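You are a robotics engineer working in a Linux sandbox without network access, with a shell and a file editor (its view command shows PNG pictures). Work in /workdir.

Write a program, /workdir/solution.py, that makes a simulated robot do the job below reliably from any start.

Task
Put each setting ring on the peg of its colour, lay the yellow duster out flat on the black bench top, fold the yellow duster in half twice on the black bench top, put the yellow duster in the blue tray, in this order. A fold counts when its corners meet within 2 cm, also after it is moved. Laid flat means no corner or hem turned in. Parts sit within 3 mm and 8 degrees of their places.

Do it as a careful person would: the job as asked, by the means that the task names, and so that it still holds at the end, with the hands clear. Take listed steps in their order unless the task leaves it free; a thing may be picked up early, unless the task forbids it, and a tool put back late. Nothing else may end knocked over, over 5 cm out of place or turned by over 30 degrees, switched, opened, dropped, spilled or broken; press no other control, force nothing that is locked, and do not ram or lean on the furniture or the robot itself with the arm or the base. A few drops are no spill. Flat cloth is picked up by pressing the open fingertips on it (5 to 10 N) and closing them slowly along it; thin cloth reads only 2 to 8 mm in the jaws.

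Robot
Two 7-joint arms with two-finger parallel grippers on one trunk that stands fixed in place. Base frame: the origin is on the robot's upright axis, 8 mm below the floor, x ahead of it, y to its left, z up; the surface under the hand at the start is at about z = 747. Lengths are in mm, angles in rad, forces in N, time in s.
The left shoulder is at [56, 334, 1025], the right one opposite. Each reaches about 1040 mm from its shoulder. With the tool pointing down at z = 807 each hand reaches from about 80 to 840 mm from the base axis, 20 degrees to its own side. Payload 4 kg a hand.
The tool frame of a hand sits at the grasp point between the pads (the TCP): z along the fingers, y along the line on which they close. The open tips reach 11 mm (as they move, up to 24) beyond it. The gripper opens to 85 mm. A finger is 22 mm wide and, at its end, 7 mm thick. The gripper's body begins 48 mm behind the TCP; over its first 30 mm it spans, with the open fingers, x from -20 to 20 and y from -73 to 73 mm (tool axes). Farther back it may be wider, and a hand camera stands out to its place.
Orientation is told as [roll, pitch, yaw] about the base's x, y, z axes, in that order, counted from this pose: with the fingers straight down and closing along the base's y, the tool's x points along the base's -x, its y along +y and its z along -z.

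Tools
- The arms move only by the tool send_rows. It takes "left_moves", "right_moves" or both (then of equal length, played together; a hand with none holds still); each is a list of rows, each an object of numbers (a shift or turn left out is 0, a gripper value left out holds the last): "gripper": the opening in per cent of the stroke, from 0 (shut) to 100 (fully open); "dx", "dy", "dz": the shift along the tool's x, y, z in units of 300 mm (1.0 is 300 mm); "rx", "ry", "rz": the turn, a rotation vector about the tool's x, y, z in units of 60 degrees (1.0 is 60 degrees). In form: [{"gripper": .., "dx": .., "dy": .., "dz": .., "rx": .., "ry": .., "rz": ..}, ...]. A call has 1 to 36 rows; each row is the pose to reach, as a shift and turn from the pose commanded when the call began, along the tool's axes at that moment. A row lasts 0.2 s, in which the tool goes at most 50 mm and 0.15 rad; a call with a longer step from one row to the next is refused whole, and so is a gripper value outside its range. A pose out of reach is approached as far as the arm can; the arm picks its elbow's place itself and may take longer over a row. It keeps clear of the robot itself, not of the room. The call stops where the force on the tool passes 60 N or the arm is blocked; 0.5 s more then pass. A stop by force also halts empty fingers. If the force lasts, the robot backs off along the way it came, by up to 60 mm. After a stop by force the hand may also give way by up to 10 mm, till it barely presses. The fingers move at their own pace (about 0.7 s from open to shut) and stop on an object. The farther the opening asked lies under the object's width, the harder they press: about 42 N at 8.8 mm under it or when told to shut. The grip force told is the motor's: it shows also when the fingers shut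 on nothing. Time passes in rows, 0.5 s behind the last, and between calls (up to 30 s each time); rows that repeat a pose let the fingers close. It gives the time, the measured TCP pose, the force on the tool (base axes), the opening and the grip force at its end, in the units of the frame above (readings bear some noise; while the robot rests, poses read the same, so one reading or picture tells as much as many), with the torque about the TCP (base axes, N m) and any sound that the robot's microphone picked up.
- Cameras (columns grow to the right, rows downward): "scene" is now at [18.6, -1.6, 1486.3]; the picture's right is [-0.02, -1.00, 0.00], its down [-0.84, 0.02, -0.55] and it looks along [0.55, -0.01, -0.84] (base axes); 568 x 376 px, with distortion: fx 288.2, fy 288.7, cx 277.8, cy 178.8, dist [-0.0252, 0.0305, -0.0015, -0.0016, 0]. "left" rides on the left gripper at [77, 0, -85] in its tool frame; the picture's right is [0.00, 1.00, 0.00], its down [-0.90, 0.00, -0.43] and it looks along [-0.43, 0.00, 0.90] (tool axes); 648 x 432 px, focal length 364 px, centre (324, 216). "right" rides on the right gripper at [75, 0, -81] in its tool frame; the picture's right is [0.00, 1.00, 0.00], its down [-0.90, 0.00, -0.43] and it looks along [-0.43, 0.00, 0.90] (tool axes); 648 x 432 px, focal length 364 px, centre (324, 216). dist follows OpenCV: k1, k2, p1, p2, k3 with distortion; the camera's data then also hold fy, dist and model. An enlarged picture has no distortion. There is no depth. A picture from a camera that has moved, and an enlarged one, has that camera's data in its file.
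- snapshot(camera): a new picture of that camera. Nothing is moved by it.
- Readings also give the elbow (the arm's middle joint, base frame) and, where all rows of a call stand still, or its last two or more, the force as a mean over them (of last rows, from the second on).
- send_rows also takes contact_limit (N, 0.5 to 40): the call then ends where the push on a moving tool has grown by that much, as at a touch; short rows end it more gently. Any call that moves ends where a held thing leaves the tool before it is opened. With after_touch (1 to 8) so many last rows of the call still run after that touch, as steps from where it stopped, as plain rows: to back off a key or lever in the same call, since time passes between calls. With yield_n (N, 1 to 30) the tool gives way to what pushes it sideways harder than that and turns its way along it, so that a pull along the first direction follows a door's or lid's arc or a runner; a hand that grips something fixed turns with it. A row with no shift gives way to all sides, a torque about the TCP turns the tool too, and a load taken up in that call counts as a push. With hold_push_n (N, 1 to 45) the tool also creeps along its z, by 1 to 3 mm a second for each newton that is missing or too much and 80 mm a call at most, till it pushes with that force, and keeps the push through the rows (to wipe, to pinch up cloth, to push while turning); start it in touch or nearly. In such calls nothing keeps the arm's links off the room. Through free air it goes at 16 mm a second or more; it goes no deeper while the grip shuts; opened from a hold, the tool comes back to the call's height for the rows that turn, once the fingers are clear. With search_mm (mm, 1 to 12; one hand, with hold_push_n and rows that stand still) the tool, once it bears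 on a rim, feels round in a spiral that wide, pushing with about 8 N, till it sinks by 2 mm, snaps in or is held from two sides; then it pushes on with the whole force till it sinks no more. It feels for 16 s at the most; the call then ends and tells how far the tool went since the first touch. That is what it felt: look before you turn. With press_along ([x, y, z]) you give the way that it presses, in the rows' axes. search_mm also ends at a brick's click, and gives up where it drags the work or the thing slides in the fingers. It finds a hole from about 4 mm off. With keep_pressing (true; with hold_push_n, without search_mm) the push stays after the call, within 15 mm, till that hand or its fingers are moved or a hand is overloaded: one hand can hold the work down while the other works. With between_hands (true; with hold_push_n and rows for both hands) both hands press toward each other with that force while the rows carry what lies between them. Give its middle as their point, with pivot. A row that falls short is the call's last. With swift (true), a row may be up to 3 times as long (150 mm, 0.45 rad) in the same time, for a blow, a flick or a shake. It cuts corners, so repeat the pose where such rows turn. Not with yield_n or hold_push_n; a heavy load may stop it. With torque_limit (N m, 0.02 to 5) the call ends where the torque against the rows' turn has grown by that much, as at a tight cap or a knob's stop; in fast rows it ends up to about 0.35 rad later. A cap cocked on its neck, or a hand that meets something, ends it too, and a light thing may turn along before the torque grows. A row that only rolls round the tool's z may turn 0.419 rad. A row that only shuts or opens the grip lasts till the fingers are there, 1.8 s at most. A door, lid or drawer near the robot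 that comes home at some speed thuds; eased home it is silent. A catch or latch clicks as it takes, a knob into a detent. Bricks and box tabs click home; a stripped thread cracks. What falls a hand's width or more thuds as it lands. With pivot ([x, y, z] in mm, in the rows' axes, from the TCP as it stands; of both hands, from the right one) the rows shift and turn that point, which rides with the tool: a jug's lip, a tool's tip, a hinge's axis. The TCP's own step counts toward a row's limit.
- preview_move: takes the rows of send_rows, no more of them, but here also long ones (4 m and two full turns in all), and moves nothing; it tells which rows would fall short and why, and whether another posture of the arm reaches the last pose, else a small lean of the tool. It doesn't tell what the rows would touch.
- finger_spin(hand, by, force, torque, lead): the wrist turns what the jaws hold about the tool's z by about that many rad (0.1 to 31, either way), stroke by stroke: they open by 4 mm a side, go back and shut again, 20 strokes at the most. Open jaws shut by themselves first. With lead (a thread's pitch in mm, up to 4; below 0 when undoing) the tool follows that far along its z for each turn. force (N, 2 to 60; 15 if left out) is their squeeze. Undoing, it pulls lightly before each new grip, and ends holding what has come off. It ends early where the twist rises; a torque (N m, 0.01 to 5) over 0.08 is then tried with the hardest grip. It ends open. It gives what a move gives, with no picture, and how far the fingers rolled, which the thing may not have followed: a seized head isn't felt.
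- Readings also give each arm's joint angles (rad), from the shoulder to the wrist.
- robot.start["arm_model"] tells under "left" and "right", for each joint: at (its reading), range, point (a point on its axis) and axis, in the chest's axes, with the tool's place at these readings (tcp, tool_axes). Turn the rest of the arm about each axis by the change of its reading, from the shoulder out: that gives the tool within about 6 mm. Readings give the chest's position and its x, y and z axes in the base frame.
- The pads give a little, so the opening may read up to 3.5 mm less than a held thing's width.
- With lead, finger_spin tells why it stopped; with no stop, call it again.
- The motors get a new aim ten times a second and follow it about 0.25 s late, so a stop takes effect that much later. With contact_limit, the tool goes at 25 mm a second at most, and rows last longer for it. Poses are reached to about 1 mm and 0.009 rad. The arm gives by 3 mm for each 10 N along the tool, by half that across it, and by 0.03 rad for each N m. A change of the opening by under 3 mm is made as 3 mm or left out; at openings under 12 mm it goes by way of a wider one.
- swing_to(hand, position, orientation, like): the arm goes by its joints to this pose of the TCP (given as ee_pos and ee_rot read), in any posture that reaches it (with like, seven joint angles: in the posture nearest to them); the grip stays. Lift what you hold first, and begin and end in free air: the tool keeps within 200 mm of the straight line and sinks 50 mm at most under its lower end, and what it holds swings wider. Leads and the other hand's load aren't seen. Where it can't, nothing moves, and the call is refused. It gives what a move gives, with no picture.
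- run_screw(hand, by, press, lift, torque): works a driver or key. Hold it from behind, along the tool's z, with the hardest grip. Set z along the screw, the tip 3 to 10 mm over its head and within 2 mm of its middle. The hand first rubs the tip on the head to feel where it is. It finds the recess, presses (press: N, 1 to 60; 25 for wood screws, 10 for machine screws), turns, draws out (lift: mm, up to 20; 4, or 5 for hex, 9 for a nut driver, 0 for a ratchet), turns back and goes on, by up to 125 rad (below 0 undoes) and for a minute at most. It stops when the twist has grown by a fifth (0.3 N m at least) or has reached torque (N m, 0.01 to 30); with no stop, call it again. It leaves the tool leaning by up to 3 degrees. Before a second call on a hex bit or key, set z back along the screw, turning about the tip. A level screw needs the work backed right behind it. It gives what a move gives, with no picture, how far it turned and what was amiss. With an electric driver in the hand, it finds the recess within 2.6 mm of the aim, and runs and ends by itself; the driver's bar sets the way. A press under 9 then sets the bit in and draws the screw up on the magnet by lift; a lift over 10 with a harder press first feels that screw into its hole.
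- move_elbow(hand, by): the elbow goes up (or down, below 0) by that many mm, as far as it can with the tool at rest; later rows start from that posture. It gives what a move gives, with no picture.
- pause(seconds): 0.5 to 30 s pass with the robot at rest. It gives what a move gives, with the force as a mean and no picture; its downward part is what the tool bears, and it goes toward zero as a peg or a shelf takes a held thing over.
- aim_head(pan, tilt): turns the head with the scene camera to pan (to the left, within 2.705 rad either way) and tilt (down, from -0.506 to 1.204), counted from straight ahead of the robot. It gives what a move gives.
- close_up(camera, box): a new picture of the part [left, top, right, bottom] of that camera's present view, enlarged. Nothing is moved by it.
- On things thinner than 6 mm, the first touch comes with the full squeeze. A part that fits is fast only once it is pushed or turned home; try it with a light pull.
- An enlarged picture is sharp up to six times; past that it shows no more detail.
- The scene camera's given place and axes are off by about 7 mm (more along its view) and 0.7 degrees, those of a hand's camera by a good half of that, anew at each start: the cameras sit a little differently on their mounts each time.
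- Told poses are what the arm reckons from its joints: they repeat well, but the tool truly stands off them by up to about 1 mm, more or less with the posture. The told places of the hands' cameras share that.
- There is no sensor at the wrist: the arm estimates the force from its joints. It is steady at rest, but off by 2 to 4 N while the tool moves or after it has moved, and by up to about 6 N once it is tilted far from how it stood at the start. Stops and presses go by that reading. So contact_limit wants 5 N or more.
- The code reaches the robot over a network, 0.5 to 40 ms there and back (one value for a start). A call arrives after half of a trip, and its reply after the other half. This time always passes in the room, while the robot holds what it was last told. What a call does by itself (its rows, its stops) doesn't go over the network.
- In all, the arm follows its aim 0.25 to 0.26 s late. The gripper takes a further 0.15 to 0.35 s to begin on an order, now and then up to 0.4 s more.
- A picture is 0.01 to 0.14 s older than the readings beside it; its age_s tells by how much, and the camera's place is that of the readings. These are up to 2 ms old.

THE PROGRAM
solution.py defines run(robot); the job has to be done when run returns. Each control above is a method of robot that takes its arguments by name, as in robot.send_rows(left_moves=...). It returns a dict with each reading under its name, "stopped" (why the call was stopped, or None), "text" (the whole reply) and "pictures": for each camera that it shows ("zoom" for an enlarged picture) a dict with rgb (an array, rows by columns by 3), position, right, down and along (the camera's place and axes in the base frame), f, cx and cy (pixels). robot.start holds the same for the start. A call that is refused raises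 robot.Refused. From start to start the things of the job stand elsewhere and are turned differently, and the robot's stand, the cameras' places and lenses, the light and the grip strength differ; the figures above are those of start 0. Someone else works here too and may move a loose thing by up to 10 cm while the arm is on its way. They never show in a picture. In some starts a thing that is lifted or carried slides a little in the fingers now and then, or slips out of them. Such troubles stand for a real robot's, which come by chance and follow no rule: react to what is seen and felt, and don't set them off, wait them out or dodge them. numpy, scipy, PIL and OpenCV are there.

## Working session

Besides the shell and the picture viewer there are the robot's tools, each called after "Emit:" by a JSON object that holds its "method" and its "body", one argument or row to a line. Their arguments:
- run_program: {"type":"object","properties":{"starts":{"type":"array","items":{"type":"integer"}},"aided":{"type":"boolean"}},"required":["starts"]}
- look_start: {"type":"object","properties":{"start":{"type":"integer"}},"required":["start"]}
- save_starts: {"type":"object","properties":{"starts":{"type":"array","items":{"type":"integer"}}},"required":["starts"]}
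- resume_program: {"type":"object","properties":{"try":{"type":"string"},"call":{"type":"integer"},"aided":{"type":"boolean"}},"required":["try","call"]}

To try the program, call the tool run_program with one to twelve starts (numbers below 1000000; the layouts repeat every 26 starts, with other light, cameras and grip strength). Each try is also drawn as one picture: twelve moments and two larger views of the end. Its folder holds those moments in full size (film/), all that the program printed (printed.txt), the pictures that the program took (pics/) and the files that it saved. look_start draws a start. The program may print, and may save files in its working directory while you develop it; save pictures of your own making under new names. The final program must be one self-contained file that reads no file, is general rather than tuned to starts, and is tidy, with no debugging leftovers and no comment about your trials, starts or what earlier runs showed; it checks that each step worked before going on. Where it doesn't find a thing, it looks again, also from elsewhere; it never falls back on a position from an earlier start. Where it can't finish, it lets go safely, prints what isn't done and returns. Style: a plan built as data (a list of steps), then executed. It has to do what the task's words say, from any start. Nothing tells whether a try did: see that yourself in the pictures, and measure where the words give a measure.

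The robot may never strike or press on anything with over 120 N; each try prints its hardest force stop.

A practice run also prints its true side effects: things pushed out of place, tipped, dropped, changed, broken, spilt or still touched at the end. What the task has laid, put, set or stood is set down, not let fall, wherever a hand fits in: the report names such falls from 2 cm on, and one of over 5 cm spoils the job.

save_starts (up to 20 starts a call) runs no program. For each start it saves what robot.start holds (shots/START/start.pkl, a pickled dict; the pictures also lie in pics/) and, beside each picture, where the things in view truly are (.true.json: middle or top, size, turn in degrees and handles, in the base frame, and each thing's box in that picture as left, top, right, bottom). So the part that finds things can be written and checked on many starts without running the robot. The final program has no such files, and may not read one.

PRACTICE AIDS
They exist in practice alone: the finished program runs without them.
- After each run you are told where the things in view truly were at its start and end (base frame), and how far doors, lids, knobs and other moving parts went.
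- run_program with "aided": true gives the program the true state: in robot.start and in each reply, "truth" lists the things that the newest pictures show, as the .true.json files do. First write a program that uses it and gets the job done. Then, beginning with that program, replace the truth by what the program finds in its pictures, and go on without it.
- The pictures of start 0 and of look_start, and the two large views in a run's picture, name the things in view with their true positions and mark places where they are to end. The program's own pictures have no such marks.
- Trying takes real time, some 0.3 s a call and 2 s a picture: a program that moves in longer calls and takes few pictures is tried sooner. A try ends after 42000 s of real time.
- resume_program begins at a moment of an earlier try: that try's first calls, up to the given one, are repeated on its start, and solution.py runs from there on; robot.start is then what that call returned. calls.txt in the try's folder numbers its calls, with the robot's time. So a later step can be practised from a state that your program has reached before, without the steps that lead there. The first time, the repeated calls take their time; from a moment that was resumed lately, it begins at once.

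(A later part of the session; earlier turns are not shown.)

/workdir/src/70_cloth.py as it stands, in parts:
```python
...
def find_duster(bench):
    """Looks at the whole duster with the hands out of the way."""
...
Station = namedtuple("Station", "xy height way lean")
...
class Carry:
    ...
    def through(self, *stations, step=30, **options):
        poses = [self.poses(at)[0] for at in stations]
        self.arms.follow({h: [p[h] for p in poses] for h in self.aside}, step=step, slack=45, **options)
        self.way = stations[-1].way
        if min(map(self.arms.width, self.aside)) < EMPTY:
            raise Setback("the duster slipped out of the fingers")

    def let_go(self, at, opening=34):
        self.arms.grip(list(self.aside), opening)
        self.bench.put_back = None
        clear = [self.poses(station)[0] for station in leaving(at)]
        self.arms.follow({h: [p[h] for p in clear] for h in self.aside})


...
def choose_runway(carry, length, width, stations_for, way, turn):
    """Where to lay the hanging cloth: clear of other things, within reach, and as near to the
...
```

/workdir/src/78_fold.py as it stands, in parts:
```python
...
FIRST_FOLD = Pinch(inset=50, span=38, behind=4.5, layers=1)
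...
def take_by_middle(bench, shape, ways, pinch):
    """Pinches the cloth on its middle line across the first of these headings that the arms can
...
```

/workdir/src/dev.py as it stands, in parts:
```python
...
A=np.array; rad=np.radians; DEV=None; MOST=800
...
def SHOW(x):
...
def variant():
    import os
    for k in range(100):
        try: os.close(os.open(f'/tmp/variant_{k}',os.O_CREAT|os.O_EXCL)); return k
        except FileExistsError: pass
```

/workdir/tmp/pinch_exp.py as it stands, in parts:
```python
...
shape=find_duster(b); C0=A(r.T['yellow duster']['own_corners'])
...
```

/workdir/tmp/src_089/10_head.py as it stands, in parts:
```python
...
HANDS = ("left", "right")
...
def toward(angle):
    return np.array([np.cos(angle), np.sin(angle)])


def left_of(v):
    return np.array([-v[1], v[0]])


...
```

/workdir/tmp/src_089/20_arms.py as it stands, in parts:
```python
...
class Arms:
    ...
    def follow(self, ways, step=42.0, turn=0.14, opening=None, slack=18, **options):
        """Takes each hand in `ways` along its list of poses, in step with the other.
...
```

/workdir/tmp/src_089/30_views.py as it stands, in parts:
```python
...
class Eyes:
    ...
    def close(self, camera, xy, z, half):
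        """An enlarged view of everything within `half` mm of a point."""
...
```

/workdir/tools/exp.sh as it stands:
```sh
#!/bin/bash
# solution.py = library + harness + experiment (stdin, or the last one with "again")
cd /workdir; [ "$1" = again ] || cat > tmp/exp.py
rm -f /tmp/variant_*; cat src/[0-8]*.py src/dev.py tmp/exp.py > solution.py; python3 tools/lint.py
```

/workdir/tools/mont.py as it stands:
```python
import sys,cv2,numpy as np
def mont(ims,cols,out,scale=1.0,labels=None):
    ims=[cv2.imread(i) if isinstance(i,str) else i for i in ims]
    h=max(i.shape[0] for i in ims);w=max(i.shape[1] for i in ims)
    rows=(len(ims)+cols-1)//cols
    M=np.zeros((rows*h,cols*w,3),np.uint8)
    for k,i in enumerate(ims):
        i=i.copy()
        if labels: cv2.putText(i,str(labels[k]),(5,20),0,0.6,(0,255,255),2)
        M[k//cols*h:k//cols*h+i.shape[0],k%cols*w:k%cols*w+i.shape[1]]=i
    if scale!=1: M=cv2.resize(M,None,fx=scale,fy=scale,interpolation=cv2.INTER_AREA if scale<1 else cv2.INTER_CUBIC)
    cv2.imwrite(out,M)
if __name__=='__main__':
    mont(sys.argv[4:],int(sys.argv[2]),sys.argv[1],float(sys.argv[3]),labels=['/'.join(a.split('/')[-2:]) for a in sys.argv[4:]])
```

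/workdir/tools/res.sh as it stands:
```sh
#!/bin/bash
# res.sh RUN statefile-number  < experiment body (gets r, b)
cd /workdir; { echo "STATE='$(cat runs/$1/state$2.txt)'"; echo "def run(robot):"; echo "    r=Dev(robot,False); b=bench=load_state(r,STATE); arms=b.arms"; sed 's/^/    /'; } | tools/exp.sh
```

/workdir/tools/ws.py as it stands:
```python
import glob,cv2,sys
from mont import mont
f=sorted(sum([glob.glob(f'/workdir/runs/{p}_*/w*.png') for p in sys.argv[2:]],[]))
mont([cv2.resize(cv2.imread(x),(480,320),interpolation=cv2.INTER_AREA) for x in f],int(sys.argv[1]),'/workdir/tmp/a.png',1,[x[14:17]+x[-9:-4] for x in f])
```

Emit:
{"method": "resume_program", "body": {
  "try": "123_start104",
  "call": 359,
  "aided": true
}}

```text
start 104: the program ran to its end; ended at 716 s after 23 calls; force stops 0; side effects: gc cloth is still touched; picture: runs/132_start104/film.png
truly, at the start (base frame, mm): wooden peg stand middle [696.0, 267.0, 751.0], turned 75.0 degrees; white-banded setting ring middle [662.0, 455.0, 739.0], turned 118.0 degrees; blue-banded setting ring middle [471.0, 411.0, 739.0], turned -167.0 degrees; green-banded setting ring middle [348.0, 120.0, 739.0], turned -132.0 degrees; red-banded setting ring middle [406.0, 462.0, 739.0], turned -8.0 degrees; yellow duster middle [745.0, -38.0, 754.0], its own corners [[665.0, 9.0, 733.0], [665.0, -128.0, 733.0], [812.0, -10.0, 758.0], [707.0, 97.0, 733.0]], 23% lying open; black bench top top [636.0, -14.0, 732.0], turned -86.0 degrees; tray top [559.0, -272.0, 736.0], turned -99.0 degrees; blue tray middle [559.0, -272.0, 745.0], turned -99.0 degrees; orange rubber stop middle [480.0, 702.0, 741.0], turned -86.0 degrees; brass thumb nut middle [545.0, 706.0, 740.0], turned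 -86.0 degrees; brass thumb nut middle [610.0, 711.0, 740.0], turned -86.0 degrees; black clamp bar middle [571.0, 773.0, 737.0], turned -87.0 degrees
truly, at the end (base frame, mm): wooden peg stand middle [695.0, 267.0, 751.0], turned 75.0 degrees; white-banded setting ring middle [673.0, 185.0, 757.0], turned -154.0 degrees; blue-banded setting ring middle [686.0, 233.0, 757.0], turned -139.0 degrees; green-banded setting ring middle [700.0, 286.0, 757.0], turned -65.0 degrees; yellow duster middle [420.0, 55.0, 860.0], its own corners [[439.0, 128.0, 774.0], [422.0, 128.0, 765.0], [408.0, 128.0, 768.0], [415.0, 142.0, 784.0]], 7% lying open; black bench top top [636.0, -14.0, 732.0], turned -86.0 degrees; tray top [559.0, -272.0, 736.0], turned -99.0 degrees; blue tray middle [559.0, -272.0, 745.0], turned -99.0 degrees
{'seed': (36, 28, 20), 'span': 101, 'until': 36, 'off': 4.5}
seed [ 6.  6. -7. -8.] w [85.1, 85.1] aim 3.4 | half [ 32.  32. -31. -33.] w [34.4, 36.4] aim 4.7 | shut [ 39.  34. -34. -38.] w [9.2, 6.7] aim 2.3 | RES [8.7, 3.1] [[-10.0, 14.0], [6.0, 0.0], [9.0, 0.0]] 24
```

Emit:
{"method": "resume_program", "body": {
  "try": "123_start104",
  "call": 359,
  "aided": true
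}}

```text
start 104: the program ran to its end; ended at 716 s after 23 calls; force stops 0; side effects: gc cloth is still touched; picture: runs/133_start104/film.png
truly, at the start (base frame, mm): wooden peg stand middle [696.0, 267.0, 751.0], turned 75.0 degrees; white-banded setting ring middle [662.0, 455.0, 739.0], turned 118.0 degrees; blue-banded setting ring middle [471.0, 411.0, 739.0], turned -167.0 degrees; green-banded setting ring middle [348.0, 120.0, 739.0], turned -132.0 degrees; red-banded setting ring middle [406.0, 462.0, 739.0], turned -8.0 degrees; yellow duster middle [745.0, -38.0, 754.0], its own corners [[665.0, 9.0, 733.0], [665.0, -128.0, 733.0], [812.0, -10.0, 758.0], [707.0, 97.0, 733.0]], 23% lying open; black bench top top [636.0, -14.0, 732.0], turned -86.0 degrees; tray top [559.0, -272.0, 736.0], turned -99.0 degrees; blue tray middle [559.0, -272.0, 745.0], turned -99.0 degrees; orange rubber stop middle [480.0, 702.0, 741.0], turned -86.0 degrees; brass thumb nut middle [545.0, 706.0, 740.0], turned -86.0 degrees; brass thumb nut middle [610.0, 711.0, 740.0], turned -86.0 degrees; black clamp bar middle [571.0, 773.0, 737.0], turned -87.0 degrees
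truly, at the end (base frame, mm): wooden peg stand middle [695.0, 267.0, 751.0], turned 75.0 degrees; white-banded setting ring middle [673.0, 185.0, 757.0], turned -154.0 degrees; blue-banded setting ring middle [686.0, 233.0, 757.0], turned -139.0 degrees; green-banded setting ring middle [700.0, 286.0, 757.0], turned -65.0 degrees; yellow duster middle [419.0, 57.0, 869.0], its own corners [[440.0, 153.0, 811.0], [419.0, 110.0, 757.0], [403.0, 135.0, 786.0], [402.0, 148.0, 802.0]], 8% lying open; black bench top top [636.0, -14.0, 732.0], turned -86.0 degrees; tray top [559.0, -272.0, 736.0], turned -99.0 degrees; blue tray middle [559.0, -272.0, 745.0], turned -99.0 degrees
{'seed': (36, 28, 20), 'span': 101, 'until': 36, 'off': -3}
seed [ 12.   8.  -6. -18.] w [84.8, 85.1] aim -3.8 | half [ 39.  34. -26. -39.] w [34.7, 35.3] aim -1.9 | shut [ 47.  40. -35. -53.] w [5.9, 3.1] aim -5.8 | RES [5.6, 3.1] [[9.0, -4.0], [25.0, -18.0], [54.0, -43.0]] 69
```

Emit:
{"method": "resume_program", "body": {
  "try": "123_start104",
  "call": 359,
  "aided": true
}}

```text
start 104: the program crashed; ended at 707 s after 17 calls; force stops 0; side effects: gc cloth is still touched; picture: runs/134_start104/film.png
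truly, at the start (base frame, mm): wooden peg stand middle [696.0, 267.0, 751.0], turned 75.0 degrees; white-banded setting ring middle [662.0, 455.0, 739.0], turned 118.0 degrees; blue-banded setting ring middle [471.0, 411.0, 739.0], turned -167.0 degrees; green-banded setting ring middle [348.0, 120.0, 739.0], turned -132.0 degrees; red-banded setting ring middle [406.0, 462.0, 739.0], turned -8.0 degrees; yellow duster middle [745.0, -38.0, 754.0], its own corners [[665.0, 9.0, 733.0], [665.0, -128.0, 733.0], [812.0, -10.0, 758.0], [707.0, 97.0, 733.0]], 23% lying open; black bench top top [636.0, -14.0, 732.0], turned -86.0 degrees; tray top [559.0, -272.0, 736.0], turned -99.0 degrees; blue tray middle [559.0, -272.0, 745.0], turned -99.0 degrees; orange rubber stop middle [480.0, 702.0, 741.0], turned -86.0 degrees; brass thumb nut middle [545.0, 706.0, 740.0], turned -86.0 degrees; brass thumb nut middle [610.0, 711.0, 740.0], turned -86.0 degrees; black clamp bar middle [571.0, 773.0, 737.0], turned -87.0 degrees
truly, at the end (base frame, mm): wooden peg stand middle [695.0, 267.0, 751.0], turned 75.0 degrees; red-banded setting ring middle [716.0, 344.0, 757.0], turned 22.0 degrees; yellow duster middle [421.0, 59.0, 737.0], its own corners [[572.0, 147.0, 745.0], [575.0, 144.0, 733.0], [262.0, 136.0, 738.0], [269.0, 149.0, 734.0]], 45% lying open; tray top [559.0, -272.0, 736.0], turned -99.0 degrees; blue tray middle [559.0, -272.0, 745.0], turned -99.0 degrees
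{'seed': (36, 28, 20), 'span': 101, 'until': 52, 'off': 4.5, 'up': 4}
seed [ 5.  6. -6. -9.] w [85.1, 85.1] aim 3.7 | half [ 20.  21. -18. -23.] w [51.2, 50.7] aim 4.3 | Traceback (most recent call last):
  File "<frozen runpy>", line 203, in _run_module_as_main
  File "<frozen runpy>", line 88, in _run_code
  File "solution.py", line 2014, in run
    arms.follow({h:[shifted(p,dz=o.up)] for h,p in grips.items()}); arms.grip(grips,o.until/2,0,0); moved('shut')
    ~~~~~~~~~~~^^^^^^^^^^^^^^^^^^^^^^^^^^^^^^^^^^^^^^^^^^^^^^^^^^^
  File "solution.py", line 302, in follow
    raise Setback(stopped)
<run_path>.Setback: stopped in row 1 (right hand): the held thing left the tool; the commanded pose is now the measured one
```

```bash
cd /workdir; export PYTHONPATH=$PYTHONPATH:tools; python3 tools/ws.py 3 132 133 134
```

```text
(no output)
```

View /workdir/tmp/a.png

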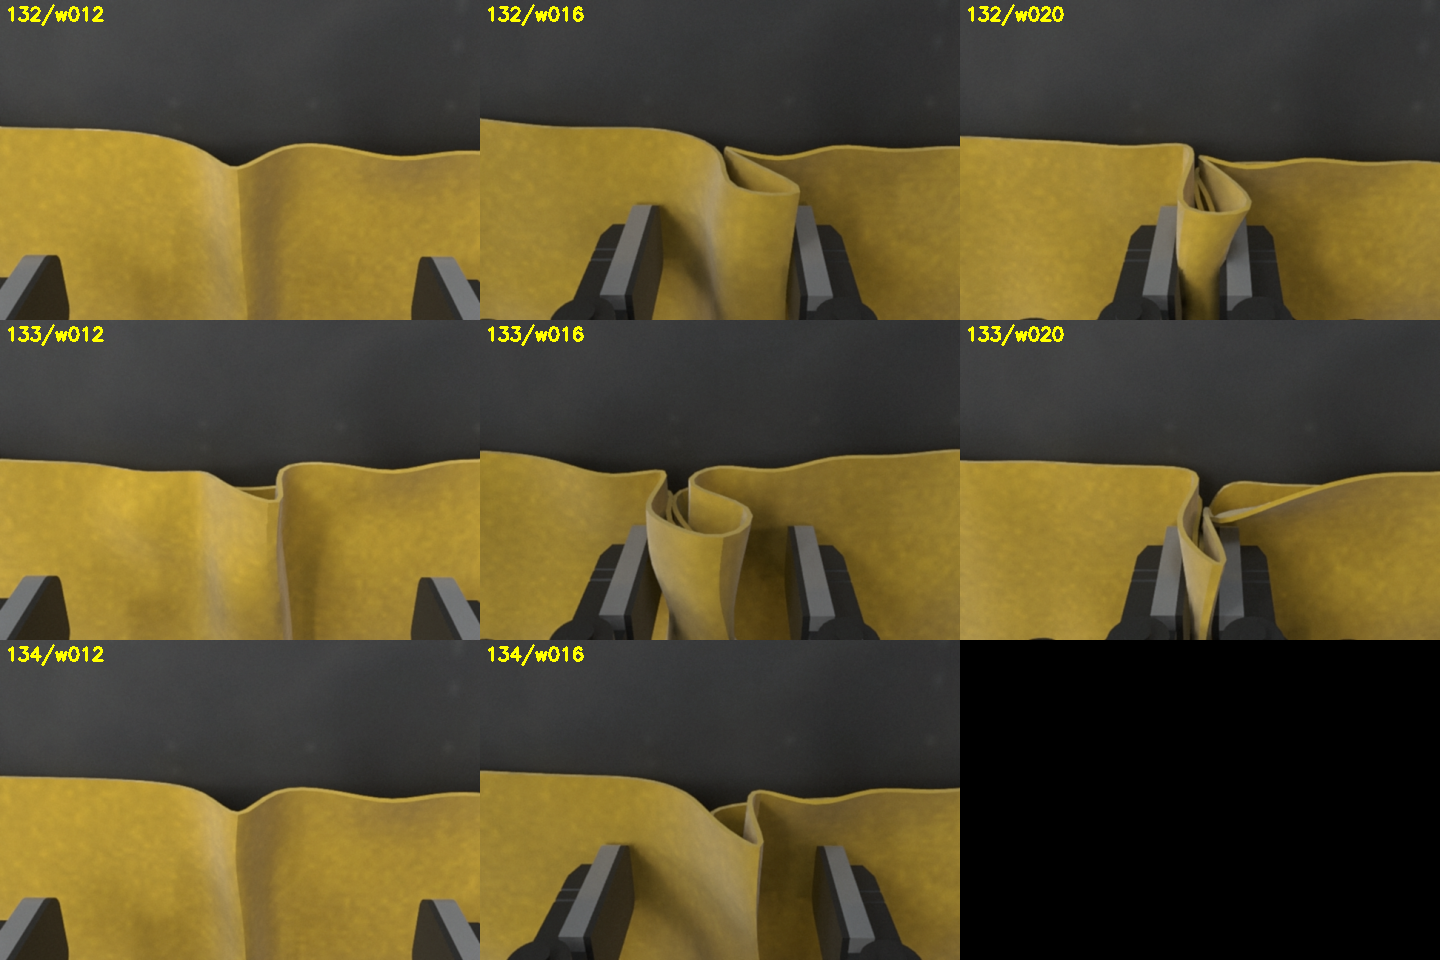

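```bash
cd /workdir; export PYTHONPATH=$PYTHONPATH:tools; python3 tools/aim2.py 041 050 065 073 074 078 089 123 2>&1 | sed -E 's/ P \[[^]]*\]//; s/frame-true.*\| F2//; s/bites /b/' ; grep -h "SECOND_FOLD =" runs/{041,050,065}_*/solution.py tmp/src_0*/78_fold.py 2>/dev/null | uniq; ls runs/123_start104 | grep -v png
```

```text
Traceback (most recent call last):
  File "/workdir/tools/aim2.py", line 11, in <module>
    f=re.findall(r'frame \[.*?\] \[(.*?)\]',part)[-1]; a=unit(np.array(f.split(),float)); C=CC[-2][:,:2]; bottom=(C-C.mean(0))@a>0
      ~~~~~~~~~~~~~~~~~~~~~~~~~~~~~~~~~~~~~~~~~~~^^^^
IndexError: list index out of range
SECOND_FOLD = Pinch(31, 63, 1, 5.4), Pinch(22, 57, 1, 5.4), Pinch(31, 71, 1, np.inf)
SECOND_FOLD = Pinch(31, 63, 2, 5.4), Pinch(22, 57, 2, 5.4), Pinch(31, 71, 2, np.inf)
SECOND_FOLD = Pinch(inset=31, span=63, behind=-0.5)
calls.txt
film
log.txt
pics
printed.txt
shapes.pkl
solution.py
state165.txt
state346.txt
state359.txt
state372.txt
state574.txt
state587.txt
state600.txt
state656.txt
```

```bash
cd /workdir; export PYTHONPATH=$PYTHONPATH:tools; python3 tools/aim2.py 073 074 078 089 2>&1 | sed -E 's/ P \[[^]]*\]//; s/frame-true.*\| F2//; s/bites /b/'; for p in 027 040 041 050 065; do f=$(ls -d runs/${p}_* | head -1); echo $p $(grep -A12 "^def fold_again" $f/solution.py | grep -E "take_|pinch" | head -2); done; ls runs | cut -c1-3 | uniq | wc -l
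```

```text
89/ 93 b1 [3.6, 3.9]  aim in  -6.0 out   0.5   -5, -3  -7,  1 -27, 33 = 43
89/ 86 b3 [4.1, 4.3]  aim in  -4.4 out  -0.4   -2,  0 -17, 14 -16, 12 = 22
78/ 66 b0 [3.8, 3.8]  aim in  -4.2 out   6.3   -3, -5 -16, 17 -18, 14 = 26
89/ 86 b1 [3.5, 3.5]  aim in  -3.6 out  -0.6   -5, -2 -16, 19  -9,  5 = 25
78/ 84 b0 [3.5, 3.1]  aim in  -3.5 out   1.5   -7,  1  -5,  5  -3,  1 = 13
73/ 38 b0 [3.6, 3.6]  aim in  -3.5 out   1.6   -7,  2  -8, 13  -8, 13 = 16
73/ 33 b0 [4.4, 3.7]  aim in  -2.8 out  -2.7   -4,  3  -5,  6  -5,  5 = 11
73/ 38 b0 [3.6, 3.6]  aim in  -2.2 out   0.9   -1, -1  -5,  7 -19, 18 = 31
74/ 52 b0 [4.1, 4.1]  aim in  -1.9 out  -1.9    2, -1  -2,  3  -2, -1 =  6
73/ 36 b0 [4.0, 3.5]  aim in  -1.9 out  -1.4   -2, -5  -3,  3  -3,  3 =  9
78/ 62 b0 [3.6, 3.6]  aim in  -1.6 out  -1.1   -1, -4  -4,  2  -3,  1 =  7
89/ 82 b2 [4.8, 4.8]  aim in  -1.0 out   3.8  -11, -1 -10,  6  -9,  4 = 15
78/ 59 b0 [3.9, 3.9]  aim in  -0.9 out   1.9   -2,  1  -3,  4  -4,  1 =  8
73/ 29 b0 [3.9, 3.6]  aim in  -0.7 out  -8.2   -4,  5  -9,  7  -6, 10 = 12
74/ 54 b0 [3.6, 3.6]  aim in  -0.3 out   2.5  -15, 12 -13, 17 -11,  6 = 22
74/ 60 b0 [3.5, 3.1]  aim in   0.2 out  -3.3   -3,  3  -4,  4  -1,  6 =  8
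74/ 63 b0 [3.9, 3.2]  aim in   0.2 out   0.7   -2,  0  -5,  7  -4, -1 = 10
89/ 83 b3 [5.1, 4.3]  aim in   0.9 out  -0.9   -3, -2  -8, -1  -2,  4 =  9
74/ 53 b0 [4.4, 3.3]  aim in   1.1 out   4.6   -8, -2  -7, 18  -5,  2 = 20
89/ 91 b3 [5.1, 4.1]  aim in   1.3 out  -2.4    0, -2  -4,  2  -2, 13 = 16
89/ 89 b1 [5.3, 3.6]  aim in   1.7 out  -4.3    3, -3  -4,  0   0,  3 =  8
73/ 40 b0 [4.3, 3.7]  aim in   1.9 out  -6.6   13, -5  -2,  0   0,  9 = 19
74/ 57 b0 [4.0, 4.5]  aim in   2.4 out  -0.8    7, -6  -5,  4  -3,  7 = 20
89/105 b3 [4.7, 4.7]  aim in   2.5 out  -1.8   -3,  5  -6,  2   0,  3 =  7
89/ 92 b3 [3.9, 5.7]  aim in   2.8 out  -2.2    3, -1  -6,  1  -1,  2 = 10
78/ 55 b0 [4.1, 3.7]  aim in   2.9 out  -3.1   -1,  0  -1,  3  -1,  3 = 12
89/ 93 b3 [4.5, 3.9]  aim in   2.9 out  -7.1   -3,  7 -15, 17 -11, 15 = 23
78/ 64 b0 [4.1, 3.7]  aim in   3.0 out  -4.6    0,  2  -5,  4  -1,  8 =  8
73/ 38 b0 [3.6, 3.6]  aim in   3.6 out  -6.4    2,  7 -26, 31  -1,  6 = 41
74/ 56 b0 [3.6, 3.6]  aim in   3.8 out  -1.2   -5,  1 -11,  7   0,  4 = 13
78/ 61 b0 [4.0, 4.4]  aim in   4.0 out  -7.0    4, -2  -3,  3  -2, 10 = 14
89/ 78 b3 [5.2, 3.6]  aim in   4.7 out  -1.2    2, 10  -8, 18   0,  3 = 20
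78/ 66 b0 [4.5, 3.1]  aim in   5.6 out  -2.9   -4, 10 -34, 39  -2,  6 = 51
89/ 80 b3 [4.4, 4.0]  aim in   7.8 out  -2.3   -4,  4 -19, 16   9,  9 = 29
73/ 35 b0 [3.9, 3.9]  aim in  13.0 out  -4.2    9, -1  -7,  4  -2,  7 = 17
74/ 67 b0 [4.0, 3.6]  aim in  13.4 out  -3.0    2,  8 -18, 28   9, 22 = 35
74/ 58 b0 [4.3, 3.6]  aim in  26.0 out  -3.6   -1, 28 -15, 32   4,  6 = 36
027
040
041
050 def take_all_layers(bench, hand):
065 carry = take_by_middle(bench, shape, bench.crease + np.pi / 2, side / 4 - 58, 63, 5.4) def take_all_layers(bench, shape, hand):
133
```

```bash
cd /workdir; for p in $(ls runs | cut -c1-3 | uniq | head -45); do f=$(ls -d runs/${p}_* | head -1); echo -n "$p:$(grep -oE "^ *def \w*(fold|over|half)\w*" $f/solution.py | sed 's/ *def //' | tr '\n' ',') "; done; echo; f=$(ls -d runs/027_* | head -1); grep -A32 "^def fold" $f/solution.py | head -70 | cut -c1-170
```

```text
002: 003: 004: 005: 006: 007: 008: 009: 010: 011: 012: 013: 014: 015: 016: 017: 018: 019: 020: 021: 022: 023: 024: 025: 026: 027: 028:hover_over_ring, 029:hover_over_ring, 030:hover_over_ring, 031:hover_over_ring, 032:hover_over_ring, 033:hover_over_ring, 034:hover_over_ring, 035:hover_over_ring, 036:hover_over_ring, 037:hover_over_ring,hover,fold,fold_once,fold_again, 038:hover_over_ring,hover,over_the_edge,fold,fold_once,fold_again, 039:hover_over_ring,hover,over_the_edge,fold,fold_once,fold_again,over_the_edge, 040:hover_over_ring,over_the_edge,fold,fold_once,fold_again, 041:hover_over_ring,fold,fold_once,fold_again, 042:hover_over_ring,fold,fold_once,fold_again, 043:hover_over_ring,fold,fold_once,fold_again, 044:hover_over_ring,fold,fold_once,fold_again, 045:hover_over_ring,fold,fold_once,fold_again, 046:hover_over_ring,fold,fold_once,fold_again, 
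```

```bash
cd /workdir; for p in 010 012 014 016 018 020 022; do f=$(ls -d runs/${p}_* | head -1); echo "== $f"; sed -n '/^def run/,$p' $f/solution.py | cut -c1-150 | head -9; done
```

```text
== runs/010_start3
def run(robot):
    r=Dev(robot); a=Arms(r); z=r.z
    C=r.C
    v=unit(C[3]-C[2]); u=-left_of(v); th=heading(u)
    S={'left':1,'right':-1}
    if MODE=='side':
        g={h:(c-s*12*v-8*u,th+rad(180)) for h,c,s in (('left',C[3],1),('right',C[2],-1))}
    else:
        g={h:(c-s*11*v-11*u,th+rad(180-s*45)) for h,c,s in (('left',C[3],1),('right',C[2],-1))}
== runs/012_start3
def run(robot):
    r=Dev(robot); a=Arms(r); z=732
    S={'left':1,'right':-1}
    p0={h:a.pose(h) for h in HANDS}
    tgt={'left':A([598,212.])+[-15,-19],'right':A([605,-137.])+[-15,19]}
    def pair(pts,**kw):
        return a.follow({h:[pose((p0[h][:2]-[0,S[h]*6])*(1-f)+tgt[h]*f,z+24+hh,p0[h][3]+S[h]*rad(TURN)*min(f,1),(rad(LEAN)*min(f,1),0)) for f,hh in pt
    pair([(.03,30),(.2,115),(.5,160),(.8,105),(.95,45),(1,16)],step=28)
    r.see((480,40,z),220,'fold'); r.see(cam='left'); r.see(cam='right')
== runs/014_start3
def run(robot):
    r=Dev(robot); a=Arms(r); z=732
    r.see((595,-125,z),60,'c')
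    a.call('pause',seconds=8); r.see((595,-125,z),60,'c')
    c=A([605,-137.]); d=toward(rad(-45))
    a.move('right',pose(c-d*35,z+110,rad(225)),pose(c-d*35,z+60,rad(225)),opening=0)
    r.see((*c,z),40,'c',cam='right')
    a.move('right',pose(c-d*35,z+29,rad(225)),step=10)
    a.move('right',pose(c+d*5,z+29,rad(225)),step=10)
== runs/016_start3
def run(robot):
    r=Dev(robot); a=Arms(r); z=732; r.see(); C=r.C
    S={'left':1,'right':-1}
    G={'left':(C[0],rad(135),rad(225)),'right':(C[1],rad(225),rad(135))}
    ypinch(r,a,G,z,REACH,W)
    r.see(cam='left'); r.see(cam='right')
    p0={h:a.pose(h) for h in HANDS}
    T={'left':A([600,214.]),'right':A([606,-136.])}; out={h:toward(rad(45*S[h])) for h in HANDS}
    tgt={h:T[h]-out[h]*REACH for h in HANDS}
== runs/018_start3
def run(robot):
    r=Dev(robot); a=Arms(r); z=732; r.see(); C=r.C
    L,R=(C[0]+C[3])/2,(C[1]+C[2])/2; u=unit(L-R); n=-left_of(u)
    G={'left':(L-u*50,heading(u)+np.pi),'right':(R+u*50,heading(u))}
    xpinch(r,a,G,z,w=40)
    r.see(cam='left'); r.see((450,40,z),220,'pinch')
    def pair(pts,**kw): return a.follow({h:[pose(G[h][0]+n*d,z+24+hh,G[h][1]) for d,hh in pts] for h in HANDS},**kw)
    pair([(0,60),(40,190),(160,190)],step=30)
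    r.see((520,40,z+80),220,'hang')
== runs/020_start3
def run(robot):
    r=Dev(robot); a=Arms(r); z=732; r.see(); C=r.C
    M=A([482,43.]); n=A([0,-1.]); H=HANDS
    G={'left':(M-n*5+[58,0],np.pi),'right':(M-n*5-[58,0],2*np.pi)}
    a.follow({'left':[pose((540,200),z+130,np.pi)],'right':[pose((424,-100),z+130,2*np.pi)]})
    xpinch(r,a,G,z,w=36)
    r.see(cam='left'); r.see((450,40,z),220,'pinch')
    def pair(pts,**kw): return a.follow({h:[pose(G[h][0]+n*d,z+24+hh,G[h][1]) for d,hh in pts] for h in H},**kw)
    pair([(0,60),(-30,185),(-110,185)],step=30)
== runs/022_start3
def run(robot):
    r=Dev(robot); a=Arms(r); z=732; r.see(); C=r.C
    M=A([482,43.]); n=A([0,-1.]); H=HANDS
    G={'left':(M-n*5+[58,0],np.pi),'right':(M-n*5-[58,0],2*np.pi)}
    a.follow({'left':[pose((540,200),z+130,np.pi)],'right':[pose((424,-100),z+130,2*np.pi)]})
    zpinch(r,a,G,z,w=50,force=8)
    r.see(cam='left'); r.see(cam='right')
    def pair(pts,**kw): return a.follow({h:[pose(G[h][0]+n*d,z+24+hh,G[h][1]) for d,hh in pts] for h in H},**kw)
    pair([(0,60),(-30,175),(-110,175)],step=30)
```

```bash
cd /workdir; grep -h "^RES" runs/{09,10,11,12}[0-9]_start86/printed.txt | sed "s/RES //; s/'//g; s/\. / /g; s/\.\]/]/g" | cut -c1-170
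```

```text
(63, 22, 6, 0) aim -2.7 [3.5, 4.1] len [149 152 154 150] y [89 83 85 83]
(63, 22, 6, 3) aim -0.1 [4.1, 4.1] len [149 151 153 148] y [91 86 86 85]
(63, 22, 6, -3) aim -5.9 [3.5, 4.1] len [148 162 163 150] y [83 58 73 81]
(63, 0, 0, 3) aim 0.5 [3.5, 3.5] len [148 149 151 145] y [85 80 86 84]
(seq, 63, 0, -5, 31) aim -3.6 [4.3, 4.1] len [134 135 148 135] y [94 87 82 82]
(seq, 63, 25, -5, 31) aim -4.4 [4.1, 3.5] len [132 133 159 133] y [87 80 60 75]
(63, 7.5, -6, 31, 9) aim -5.3 moved [ 28  24 -30 -31] z 3.0 [5.2, 4.1] [4.3, 3.5] len [145 159 155 149] y [90 73 82 80]
(63, 18, -6, 31, 9) aim -6.1 moved [ 31  25 -42 -43] z 2.6 [3.5, 3.5] [3.5, 3.5] len [143 156 150 148] y [86 70 83 79]
(75, 7.5, -6, 31, 9) aim -6.0 moved [ 31  31 -34 -35] z 2.8 [3.5, 5.2] [3.5, 4.9] len [148 148 150 146] y [90 87 88 86]
(51, 7.5, -6, 31, 9) aim -5.8 moved [ 25  25 -12 -22] z 2.7 [5.2, 10.4] [4.3, 9.9] len [144 150 180 160] y [94 89 83 88]
(83, 7.5, -6, 31, 9) aim -5.8 moved [ 41  41 -37 -38] z 3.3 [4.9, 3.5] [4.3, 3.2] len [133 135 153 134] y [82 78 83 92]
(75, 7.5, 5, 31, 9) aim 4.6 moved [ 33  33 -33 -34] z 2.9 [8.4, 6.4] [8.4, 5.2] len [147 152 150 134] y [86 79 60 70]
(75, 7.5, 0, 31, 9) aim 0.4 moved [ 33  33 -26 -37] z 2.8 [4.3, 4.9] [4.3, 4.3] len [147 148 164 147] y [84 79 70 80]
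(75, 7.5, -3.5, 31, 9) aim -3.7 moved [ 32  33 -33 -34] z 2.6 [4.3, 4.1] [4.3, 4.1] len [147 147 151 145] y [89 85 85 83]
(71, 7.5, -6, 31, 9) aim -5.5 moved [ 31  31 -33 -35] z 2.8 [3.5, 7.5] [3.5, 3.5] len [148 149 152 147] y [95 90 92 88]
(71, 7.5, 5, 31, 9) aim 5.8 moved [ 41  32 -29 -34] z 3.1 [4.1, 3.5] [4.1, 3.5] len [135 160 151 135] y [104  79  70  78]
{span: 85, rise: 45, off: -6} aim -5.6 moved [ 60  60 -55 -63] [4.1, 3.5] [4.1, 3.5] len [116 118 132 116] y [66 58 39 49]
{span: 80, rise: 0, lean: 1.0, inset: 40, off: -6} aim -5.9 moved [ 45  44 -36 -61] [4.1, 6.7] [4.1, 3.5] len [143 144 166 139] y [96 87 79 82]
{turn: 0.3, off: -6} aim -5.7 moved [ 29  29 -24 -31] [4.1, 5.5] [3.5, 3.5] len [140 150 173 146] y [92 79 39 59]
{turn: -0.3, off: -6} aim -5.3 moved [ 31  31 -28 -29] [6.4, 3.5] [4.1, 3.5] len [147 150 156 151] y [79 72 79 79]
{inset: 20, off: -6} aim -5.3 moved [ 31  23 -21 -29] [3.5, 5.2] [3.5, 3.2] len [144 162 165 148] y [89 66 76 84]
{span: 67, off: -6} aim -5.7 moved [ 31  31 -34 -35] [3.5, 3.2] [3.5, 3.2] len [146 148 149 148] y [88 84 89 83]
{span: 68, rspan: 68, off: -3} aim -2.1 moved [ 33  33 -31 -32] [4.1, 6.1] [3.5, 3.5] len [147 148 151 146] y [92 87 89 86]
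{span: 68, rspan: 68, off: 2.5} aim 2.7 moved [ 35  35 -27 -32] [6.4, 3.5] [4.1, 3.5] len [149 149 154 143] y [91 86 85 88]
{span: 68, rspan: 68, off: 0} aim -0.4 moved [ 33  33 -29 -30] [4.1, 3.5] [4.1, 3.5] len [146 147 151 147] y [85 82 86 85]
{span: 68, rspan: 68, off: 4.5} aim 4.9 moved [ 39  38 -19 -32] [4.3, 4.1] [4.3, 4.1] len [147 161 164 145] y [94 70 68 79]
```

```bash
cd /workdir; export PYTHONPATH=$PYTHONPATH:tools; for r in 089_start80 089_start91 078_start65 074_start58 073_start35 073_start40; do echo $r $(grep "STEP fold" runs/$r/log.txt | cut -d' ' -f1); done; cat tools/corners.py; cat src/50_bench.py | sed -n 1,125p
```

```text
089_start80 #312 #327
089_start91 #191 #204
078_start65 #365 #388
074_start58 #136 #168
073_start35 #202 #224
073_start40 #176 #207
import sys,pickle,numpy as np,cv2
rows=[]
for a in sys.argv[1:]:
    run,n=a.split(':'); S=[s for s in pickle.load(open(f'/workdir/runs/{run}/shapes.pkl','rb')) if s['n']==int(n)][0]; r=[]
    for i,c in enumerate(S['truth']['own_corners']):
        u=S['lens']@(S['axes'].T@(np.array(c)-S['place'])); u=u[:2]/u[2]
        im=cv2.resize(cv2.getRectSubPix(S['rgb'],(56,56),(float(u[0]),float(u[1])))[:,:,::-1],None,fx=3.4,fy=3.4,interpolation=cv2.INTER_CUBIC)
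        cv2.circle(im,(95,95),2,(0,0,255),-1); cv2.putText(im,f"{a[9:]} c{i} z{c[2]-S['z']+2:.0f}",(2,12),0,0.4,(255,255,255),1); r.append(im)
    rows.append(np.hstack(r))
if len(rows)%2: rows.append(rows[0]*0)
cv2.imwrite('/workdir/tmp/a.png',np.vstack([np.hstack(rows[i:i+2]) for i in range(0,len(rows),2)]))
# ---------------------------------------------------------------------------------------------
# The workplace
# ---------------------------------------------------------------------------------------------

REST = {"left": pose((330, 400), 1030, np.pi), "right": pose((330, -400), 1030, np.pi)}
REST_JOINTS = {"left": [-0.25, 0.15, 0, 1.9, 0, 1.1, 0], "right": [0.25, 0.15, 0, 1.9, 0, 1.1, 0]}
DISTRICTS = [(x, y) for y in (340, 0, -340) for x in (740, 440)]
CLEAR_HEIGHT = 115.0


class Bench:
    """The robot at its bench, and what it has found out so far."""

    def __init__(self, robot):
        self.arms = Arms(robot)
        self.eyes = Eyes(robot, self.arms)
        self.z = USUAL_BENCH_HEIGHT
        self.overview = None
        self.front = None
        self.edges = []
        self.outlines = {}
        self.pegs = {}
        self.rings = {}
        self.radii = {}
        self.seated = set()
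        self.landmarks = []
        self.ring_hand = None
        self.head = None
        self.duster_side = None
        self.crease = None
        self.misses = 0
        self.put_back = None

    def level(self, height):
        """The TCP's z at which the shut fingertips are that high over the bench."""
        return self.z + TIP + height

    def others(self, *names):
        return [outline for name, outline in self.outlines.items() if name not in names]

    def onto_bench(self, points):
        """How far the nearest of the points lies behind the front edge."""
        point, inward = self.front
        return float(((np.reshape(points, (-1, 2)) - point) @ inward).min())

    def room(self, *ignored):
        """A function that tells how far points are from things and from the bench's edges."""
        free = np.ones((300, 300), np.uint8)
        for outline in self.others(*ignored):
            cv2.fillPoly(free, [np.int32(np.round(outline / 5 + [0, 150]))], 0)
        far = 5 * np.float32(ndimage.distance_transform_edt(free) - ndimage.distance_transform_edt(1 - free))

        def room_at(points, edges=True):
            room = cv2.remap(far, np.float32(points / 5 + [0, 150]), None, cv2.INTER_LINEAR, None, cv2.BORDER_REPLICATE)
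            inside = np.min([(points - point) @ inward for point, inward in self.edges], axis=0)
            return np.minimum(room, 18 + 0.6 * inside) if edges else room

        return room_at

    def aim(self, pan, tilt):
        if self.head != (pan, tilt):
            self.arms.call("aim_head", pan=pan, tilt=tilt)
            self.head = pan, tilt

    def go(self, targets, height=CLEAR_HEIGHT, **options):
        """Takes hands to poses by way of a height that clears what stands on the bench."""
        def raised(p):
            return shifted(p, dz=max(0.0, self.level(height) - p[2]))

        self.arms.follow({h: [raised(self.arms.pose(h)), raised(p), p]
                          for h, p in targets.items()}, **options)

    def rest(self):
        """Takes both hands out of the way, with the elbows up and the wrists unwound."""
        away = {h: REST[h] for h in HANDS if dist(self.arms.position(h), REST[h][:3]) > 20}
        if away:
            try:
                self.go(away)
            except Setback:
                self.disentangle(away)
        for hand in HANDS:
            if np.abs(np.array(self.arms.state[hand + "_joint angles"])[[2, 4, 6]]).max() > 0.9:
                self.unwind(hand)

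    def disentangle(self, targets):
        """Takes arms that are in each other's way back one by one, feeling their way at first."""
        for hand in sorted(targets, key=lambda h: self.arms.position(h)[1] * SHOULDER[h][1]):
            with contextlib.suppress(Setback):
                self.arms.move(hand, 0.7 * self.arms.pose(hand) + 0.3 * targets[hand], contact_limit=15)
            self.unwind(hand)

    def unwind(self, hand):
        self.arms.call("swing_to", hand=hand, position=REST[hand][:3].tolist(),
                       orientation=[0, 0, float(np.pi)], like=REST_JOINTS[hand])

    def look_down(self, hand, xy, distance, spin=0.0):
        """Points a hand's camera at a place, from as nearly the wanted side as the arm can."""
        seat, sight = self.eyes.seat(hand)
        choices = []
        for lean, turn in itertools.product(np.arange(-0.3, 0.8, 0.15), (0, -0.5, 0.5, -1.2, 1.2, 2.4)):
            p = pose(xy, self.z, easy_yaw(hand, xy) + spin + turn,
                     lean * unit(SHOULDER[hand] - xy))
            p[:3] -= axes_of(p) @ (seat + distance * sight)
            p[2] = max(p[2], self.level(CLEAR_HEIGHT - 15))
            choices.append((min(ease(hand, p), self.arms.wall_room(p), 45) - 8 * abs(lean - 0.2) - 8 * abs(turn), p))
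        self.go({hand: max(choices, key=lambda c: c[0])[1]})
        return self.eyes.whole(hand)

    def search(self, near=None):
        """Pictures of the bench, part by part: by the head first, then by the hands."""
        districts = sorted(map(np.array, DISTRICTS), key=lambda d: 0 if near is None else dist(d, near))
        self.rest()
        for xy in districts:
            yield self.eyes.close("scene", xy, self.z, 240), xy
        for xy in districts:
            yield self.look_down(nearer_hand(xy), xy, 420), xy
            self.rest()

    def note_pegs(self, pegs):
        self.pegs = pegs
        ends = [pegs[COLOURS[0]], pegs[COLOURS[-1]]]
        along = unit(ends[1].xy - ends[0].xy)
        half = max(peg.radius for peg in pegs.values()) + 9
        self.outlines["stand"] = hull_of([end.xy + s * (end.radius + 6) * along + t * half * left_of(along)
                                          for end, s in zip(ends, (-1, 1)) for t in (-1, 1)])
```

```bash
cd /workdir; export PYTHONPATH=$PYTHONPATH:tools; cat > tmp/f1_exp.py <<'E'
from types import SimpleNamespace
k=variant(); o=SimpleNamespace(**{**dict(swift=0),**V[k]}); print(V[k])
side=356; shape=find_duster(b); C0=r.C
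carry=take_by_middle(b,shape,(-np.pi/2,0.0),FIRST_FOLD); bottom=(C0-C0.mean(0))@toward(carry.way)>0; farc=(C0-C0.mean(0))@left_of(toward(carry.way))>0
length=side/2
stations = choose_runway(carry, length, side, partial(runway, bench, length, length / 2 - 22, 0.17), -np.pi/2, 0.6)
carry.through(Station(carry.start, 60, carry.way, 0), Station(carry.start, length + 10, carry.way, 0), stations[0])
SHOW(b.eyes.close('scene',stations[0].xy,b.z+80,220))
C=A(r.T['yellow duster']['own_corners']); ax=A([toward(carry.way),left_of(toward(carry.way))]).T
order=[np.flatnonzero((farc==x)&(bottom==y))[0] for x,y in((0,0),(0,1),(1,1),(1,0))]
print('hang',np.c_[(C[:,:2]-stations[0].xy)@ax,C[:,2]-b.z][order].round().tolist())
if o.swift:
    poses=[carry.poses(at)[0] for at in (stations[1],stations[2]._replace(height=40))]
    arms.follow({h:[p[h] for p in poses] for h in HANDS},step=o.swift,slack=45,swift=True); carry.through(stations[-1])
else: carry.through(*stations[1:])
carry.let_go(stations[-1]); shape=find_duster(b); SHOW(shape.plan.view); P=r.C[order]@ax
print('RES bottom-top near',(P[1]-P[0]).round(),'far',(P[2]-P[3]).round())
E
cat > tools/fe.sh <<'E'
#!/bin/bash
{ echo "V=$3"; cat /workdir/tmp/f1_exp.py; } | /workdir/tools/res.sh $1 $2
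E
chmod +x tools/fe.sh; tools/fe.sh 074_start58 136 "[dict(),dict(swift=120)]"
```

```text
(no output)
```

Emit:
{"method": "resume_program", "body": {
  "try": "074_start58",
  "call": 136,
  "aided": true
}}

```text
start 58: the program ran to its end; ended at 251 s after 18 calls; force stops 0; side effects: none; picture: runs/135_start58/film.png
truly, at the start (base frame, mm): wooden peg stand middle [615.0, 225.0, 764.0], turned -57.0 degrees; white-banded setting ring middle [784.0, 464.0, 752.0], turned 170.0 degrees; blue-banded setting ring middle [593.0, 458.0, 752.0], turned 163.0 degrees; green-banded setting ring middle [483.0, 218.0, 752.0], turned -155.0 degrees; red-banded setting ring middle [539.0, 424.0, 752.0], turned 0.0 degrees; yellow duster middle [652.0, -13.0, 769.0], its own corners [[585.0, 2.0, 746.0], [597.0, -118.0, 746.0], [722.0, -19.0, 746.0], [618.0, 112.0, 748.0]], 19% lying open; black bench top top [641.0, 14.0, 745.0], turned -92.0 degrees; tray top [628.0, -373.0, 749.0], turned -94.0 degrees
truly, at the end (base frame, mm): wooden peg stand middle [614.0, 225.0, 764.0], turned -57.0 degrees; white-banded setting ring middle [569.0, 297.0, 770.0], turned 139.0 degrees; blue-banded setting ring middle [596.0, 255.0, 770.0], turned 131.0 degrees; green-banded setting ring middle [625.0, 209.0, 770.0], turned -158.0 degrees; red-banded setting ring middle [657.0, 158.0, 770.0], turned -27.0 degrees; yellow duster middle [428.0, -27.0, 748.0], its own corners [[615.0, 44.0, 752.0], [599.0, 57.0, 749.0], [245.0, 50.0, 754.0], [262.0, 64.0, 746.0]], 51% lying open; black bench top top [641.0, 14.0, 745.0], turned -92.0 degrees; tray top [628.0, -373.0, 749.0], turned -94.0 degrees; blue tray middle [628.0, -373.0, 757.0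], turned -94.0 degrees
{}
hang [[-36.0, -162.0, 38.0], [-14.0, -182.0, 40.0], [31.0, 143.0, 17.0], [-18.0, 181.0, 40.0]]
RES bottom-top near [ 14. -17.] far [-13. -16.]
```

Emit:
{"method": "resume_program", "body": {
  "try": "074_start58",
  "call": 136,
  "aided": true
}}

```text
start 58: the program ran to its end; ended at 255 s after 20 calls; force stops 0; side effects: none; picture: runs/136_start58/film.png
truly, at the start (base frame, mm): wooden peg stand middle [615.0, 225.0, 764.0], turned -57.0 degrees; white-banded setting ring middle [784.0, 464.0, 752.0], turned 170.0 degrees; blue-banded setting ring middle [593.0, 458.0, 752.0], turned 163.0 degrees; green-banded setting ring middle [483.0, 218.0, 752.0], turned -155.0 degrees; red-banded setting ring middle [539.0, 424.0, 752.0], turned 0.0 degrees; yellow duster middle [652.0, -13.0, 769.0], its own corners [[585.0, 2.0, 746.0], [597.0, -118.0, 746.0], [722.0, -19.0, 746.0], [618.0, 112.0, 748.0]], 19% lying open; black bench top top [641.0, 14.0, 745.0], turned -92.0 degrees; tray top [628.0, -373.0, 749.0], turned -94.0 degrees
truly, at the end (base frame, mm): wooden peg stand middle [614.0, 225.0, 764.0], turned -57.0 degrees; white-banded setting ring middle [569.0, 297.0, 770.0], turned 139.0 degrees; blue-banded setting ring middle [596.0, 255.0, 770.0], turned 131.0 degrees; green-banded setting ring middle [625.0, 209.0, 770.0], turned -158.0 degrees; red-banded setting ring middle [657.0, 158.0, 770.0], turned -27.0 degrees; yellow duster middle [420.0, -33.0, 750.0], its own corners [[601.0, 50.0, 750.0], [535.0, 60.0, 750.0], [239.0, 44.0, 753.0], [256.0, 46.0, 750.0]], 49% lying open; black bench top top [641.0, 14.0, 745.0], turned -92.0 degrees; tray top [628.0, -373.0, 749.0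], turned -94.0 degrees; blue tray middle [628.0, -373.0, 757.0], turned -94.0 degrees
{'swift': 120}
hang [[-20.0, -169.0, 50.0], [-1.0, -181.0, 42.0], [-20.0, 100.0, 9.0], [-25.0, 177.0, 40.0]]
RES bottom-top near [  2. -17.] far [-10. -66.]
```

```bash
cd /workdir; export PYTHONPATH=$PYTHONPATH:tools; tools/fe.sh 089_start91 191 "[dict(),dict(swift=120)]"
```

```text
(no output)
```

Emit:
{"method": "resume_program", "body": {
  "try": "089_start91",
  "call": 191,
  "aided": true
}}

```text
start 91: the program ran to its end; ended at 407 s after 19 calls; force stops 0; side effects: none; picture: runs/137_start91/film.png
truly, at the start (base frame, mm): wooden peg stand middle [698.0, 140.0, 761.0], turned -162.0 degrees; white-banded setting ring middle [560.0, 312.0, 749.0], turned 52.0 degrees; blue-banded setting ring middle [517.0, 112.0, 749.0], turned 46.0 degrees; green-banded setting ring middle [679.0, 366.0, 749.0], turned 80.0 degrees; red-banded setting ring middle [490.0, 339.0, 749.0], turned -130.0 degrees; yellow duster middle [702.0, -101.0, 760.0], its own corners [[639.0, -11.0, 743.0], [596.0, -147.0, 743.0], [782.0, -119.0, 744.0], [683.0, 5.0, 743.0]], 24% lying open; black bench top top [643.0, -55.0, 742.0], turned -94.0 degrees; tray top [621.0, -309.0, 746.0], turned -96.0 degrees; blue tray middle [621.0, -309.0, 754.0], turned -96.0 degrees
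truly, at the end (base frame, mm): wooden peg stand middle [698.0, 141.0, 761.0], turned -162.0 degrees; white-banded setting ring middle [779.0, 167.0, 767.0], turned 41.0 degrees; blue-banded setting ring middle [732.0, 151.0, 767.0], turned 56.0 degrees; green-banded setting ring middle [679.0, 134.0, 767.0], turned 59.0 degrees; red-banded setting ring middle [622.0, 116.0, 767.0], turned -151.0 degrees; yellow duster middle [431.0, -52.0, 745.0], its own corners [[246.0, 9.0, 748.0], [248.0, 16.0, 745.0], [600.0, 52.0, 743.0], [599.0, 47.0, 743.0]], 51% lying open; black bench top top [643.0, -55.0, 742.0], turned -94.0 degrees; tray top [621.0, -309.0, 746.0], turned -96.0 degrees; blue tray middle [621.0, -309.0, 754.0], turned -96.0 degrees
{}
hang [[7.0, -175.0, 29.0], [21.0, -178.0, 28.0], [28.0, 171.0, 28.0], [25.0, 170.0, 28.0]]
RES bottom-top near [ 7. -3.] far [ 5. -1.]
```

Emit:
{"method": "resume_program", "body": {
  "try": "089_start91",
  "call": 191,
  "aided": true
}}

```text
start 91: the program ran to its end; ended at 404 s after 19 calls; force stops 0; side effects: none; picture: runs/138_start91/film.png
truly, at the start (base frame, mm): wooden peg stand middle [698.0, 140.0, 761.0], turned -162.0 degrees; white-banded setting ring middle [560.0, 312.0, 749.0], turned 52.0 degrees; blue-banded setting ring middle [517.0, 112.0, 749.0], turned 46.0 degrees; green-banded setting ring middle [679.0, 366.0, 749.0], turned 80.0 degrees; red-banded setting ring middle [490.0, 339.0, 749.0], turned -130.0 degrees; yellow duster middle [702.0, -101.0, 760.0], its own corners [[639.0, -11.0, 743.0], [596.0, -147.0, 743.0], [782.0, -119.0, 744.0], [683.0, 5.0, 743.0]], 24% lying open; black bench top top [643.0, -55.0, 742.0], turned -94.0 degrees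; tray top [621.0, -309.0, 746.0], turned -96.0 degrees; blue tray middle [621.0, -309.0, 754.0], turned -96.0 degrees
truly, at the end (base frame, mm): wooden peg stand middle [698.0, 141.0, 761.0], turned -162.0 degrees; white-banded setting ring middle [779.0, 167.0, 767.0], turned 41.0 degrees; blue-banded setting ring middle [732.0, 151.0, 767.0], turned 56.0 degrees; green-banded setting ring middle [679.0, 134.0, 767.0], turned 59.0 degrees; red-banded setting ring middle [622.0, 116.0, 767.0], turned -151.0 degrees; yellow duster middle [467.0, 218.0, 744.0], its own corners [[276.0, 182.0, 747.0], [274.0, 187.0, 746.0], [562.0, 390.0, 743.0], [566.0, 386.0, 743.0]], 51% lying open; black bench top top [643.0, -55.0, 742.0], turned -94.0 degrees; tray top [621.0, -309.0, 746.0], turned -96.0 degrees; blue tray middle [621.0, -309.0, 754.0], turned -96.0 degrees
{'swift': 120}
hang [[-5.0, -175.0, 30.0], [7.0, -178.0, 27.0], [24.0, 170.0, 27.0], [17.0, 171.0, 27.0]]
RES bottom-top near [ 5. -1.] far [6. 1.]
```

```bash
cd /workdir; export PYTHONPATH=$PYTHONPATH:tools; python3 tools/ws.py 4 135 136 137 138
```

```text
(no output)
```

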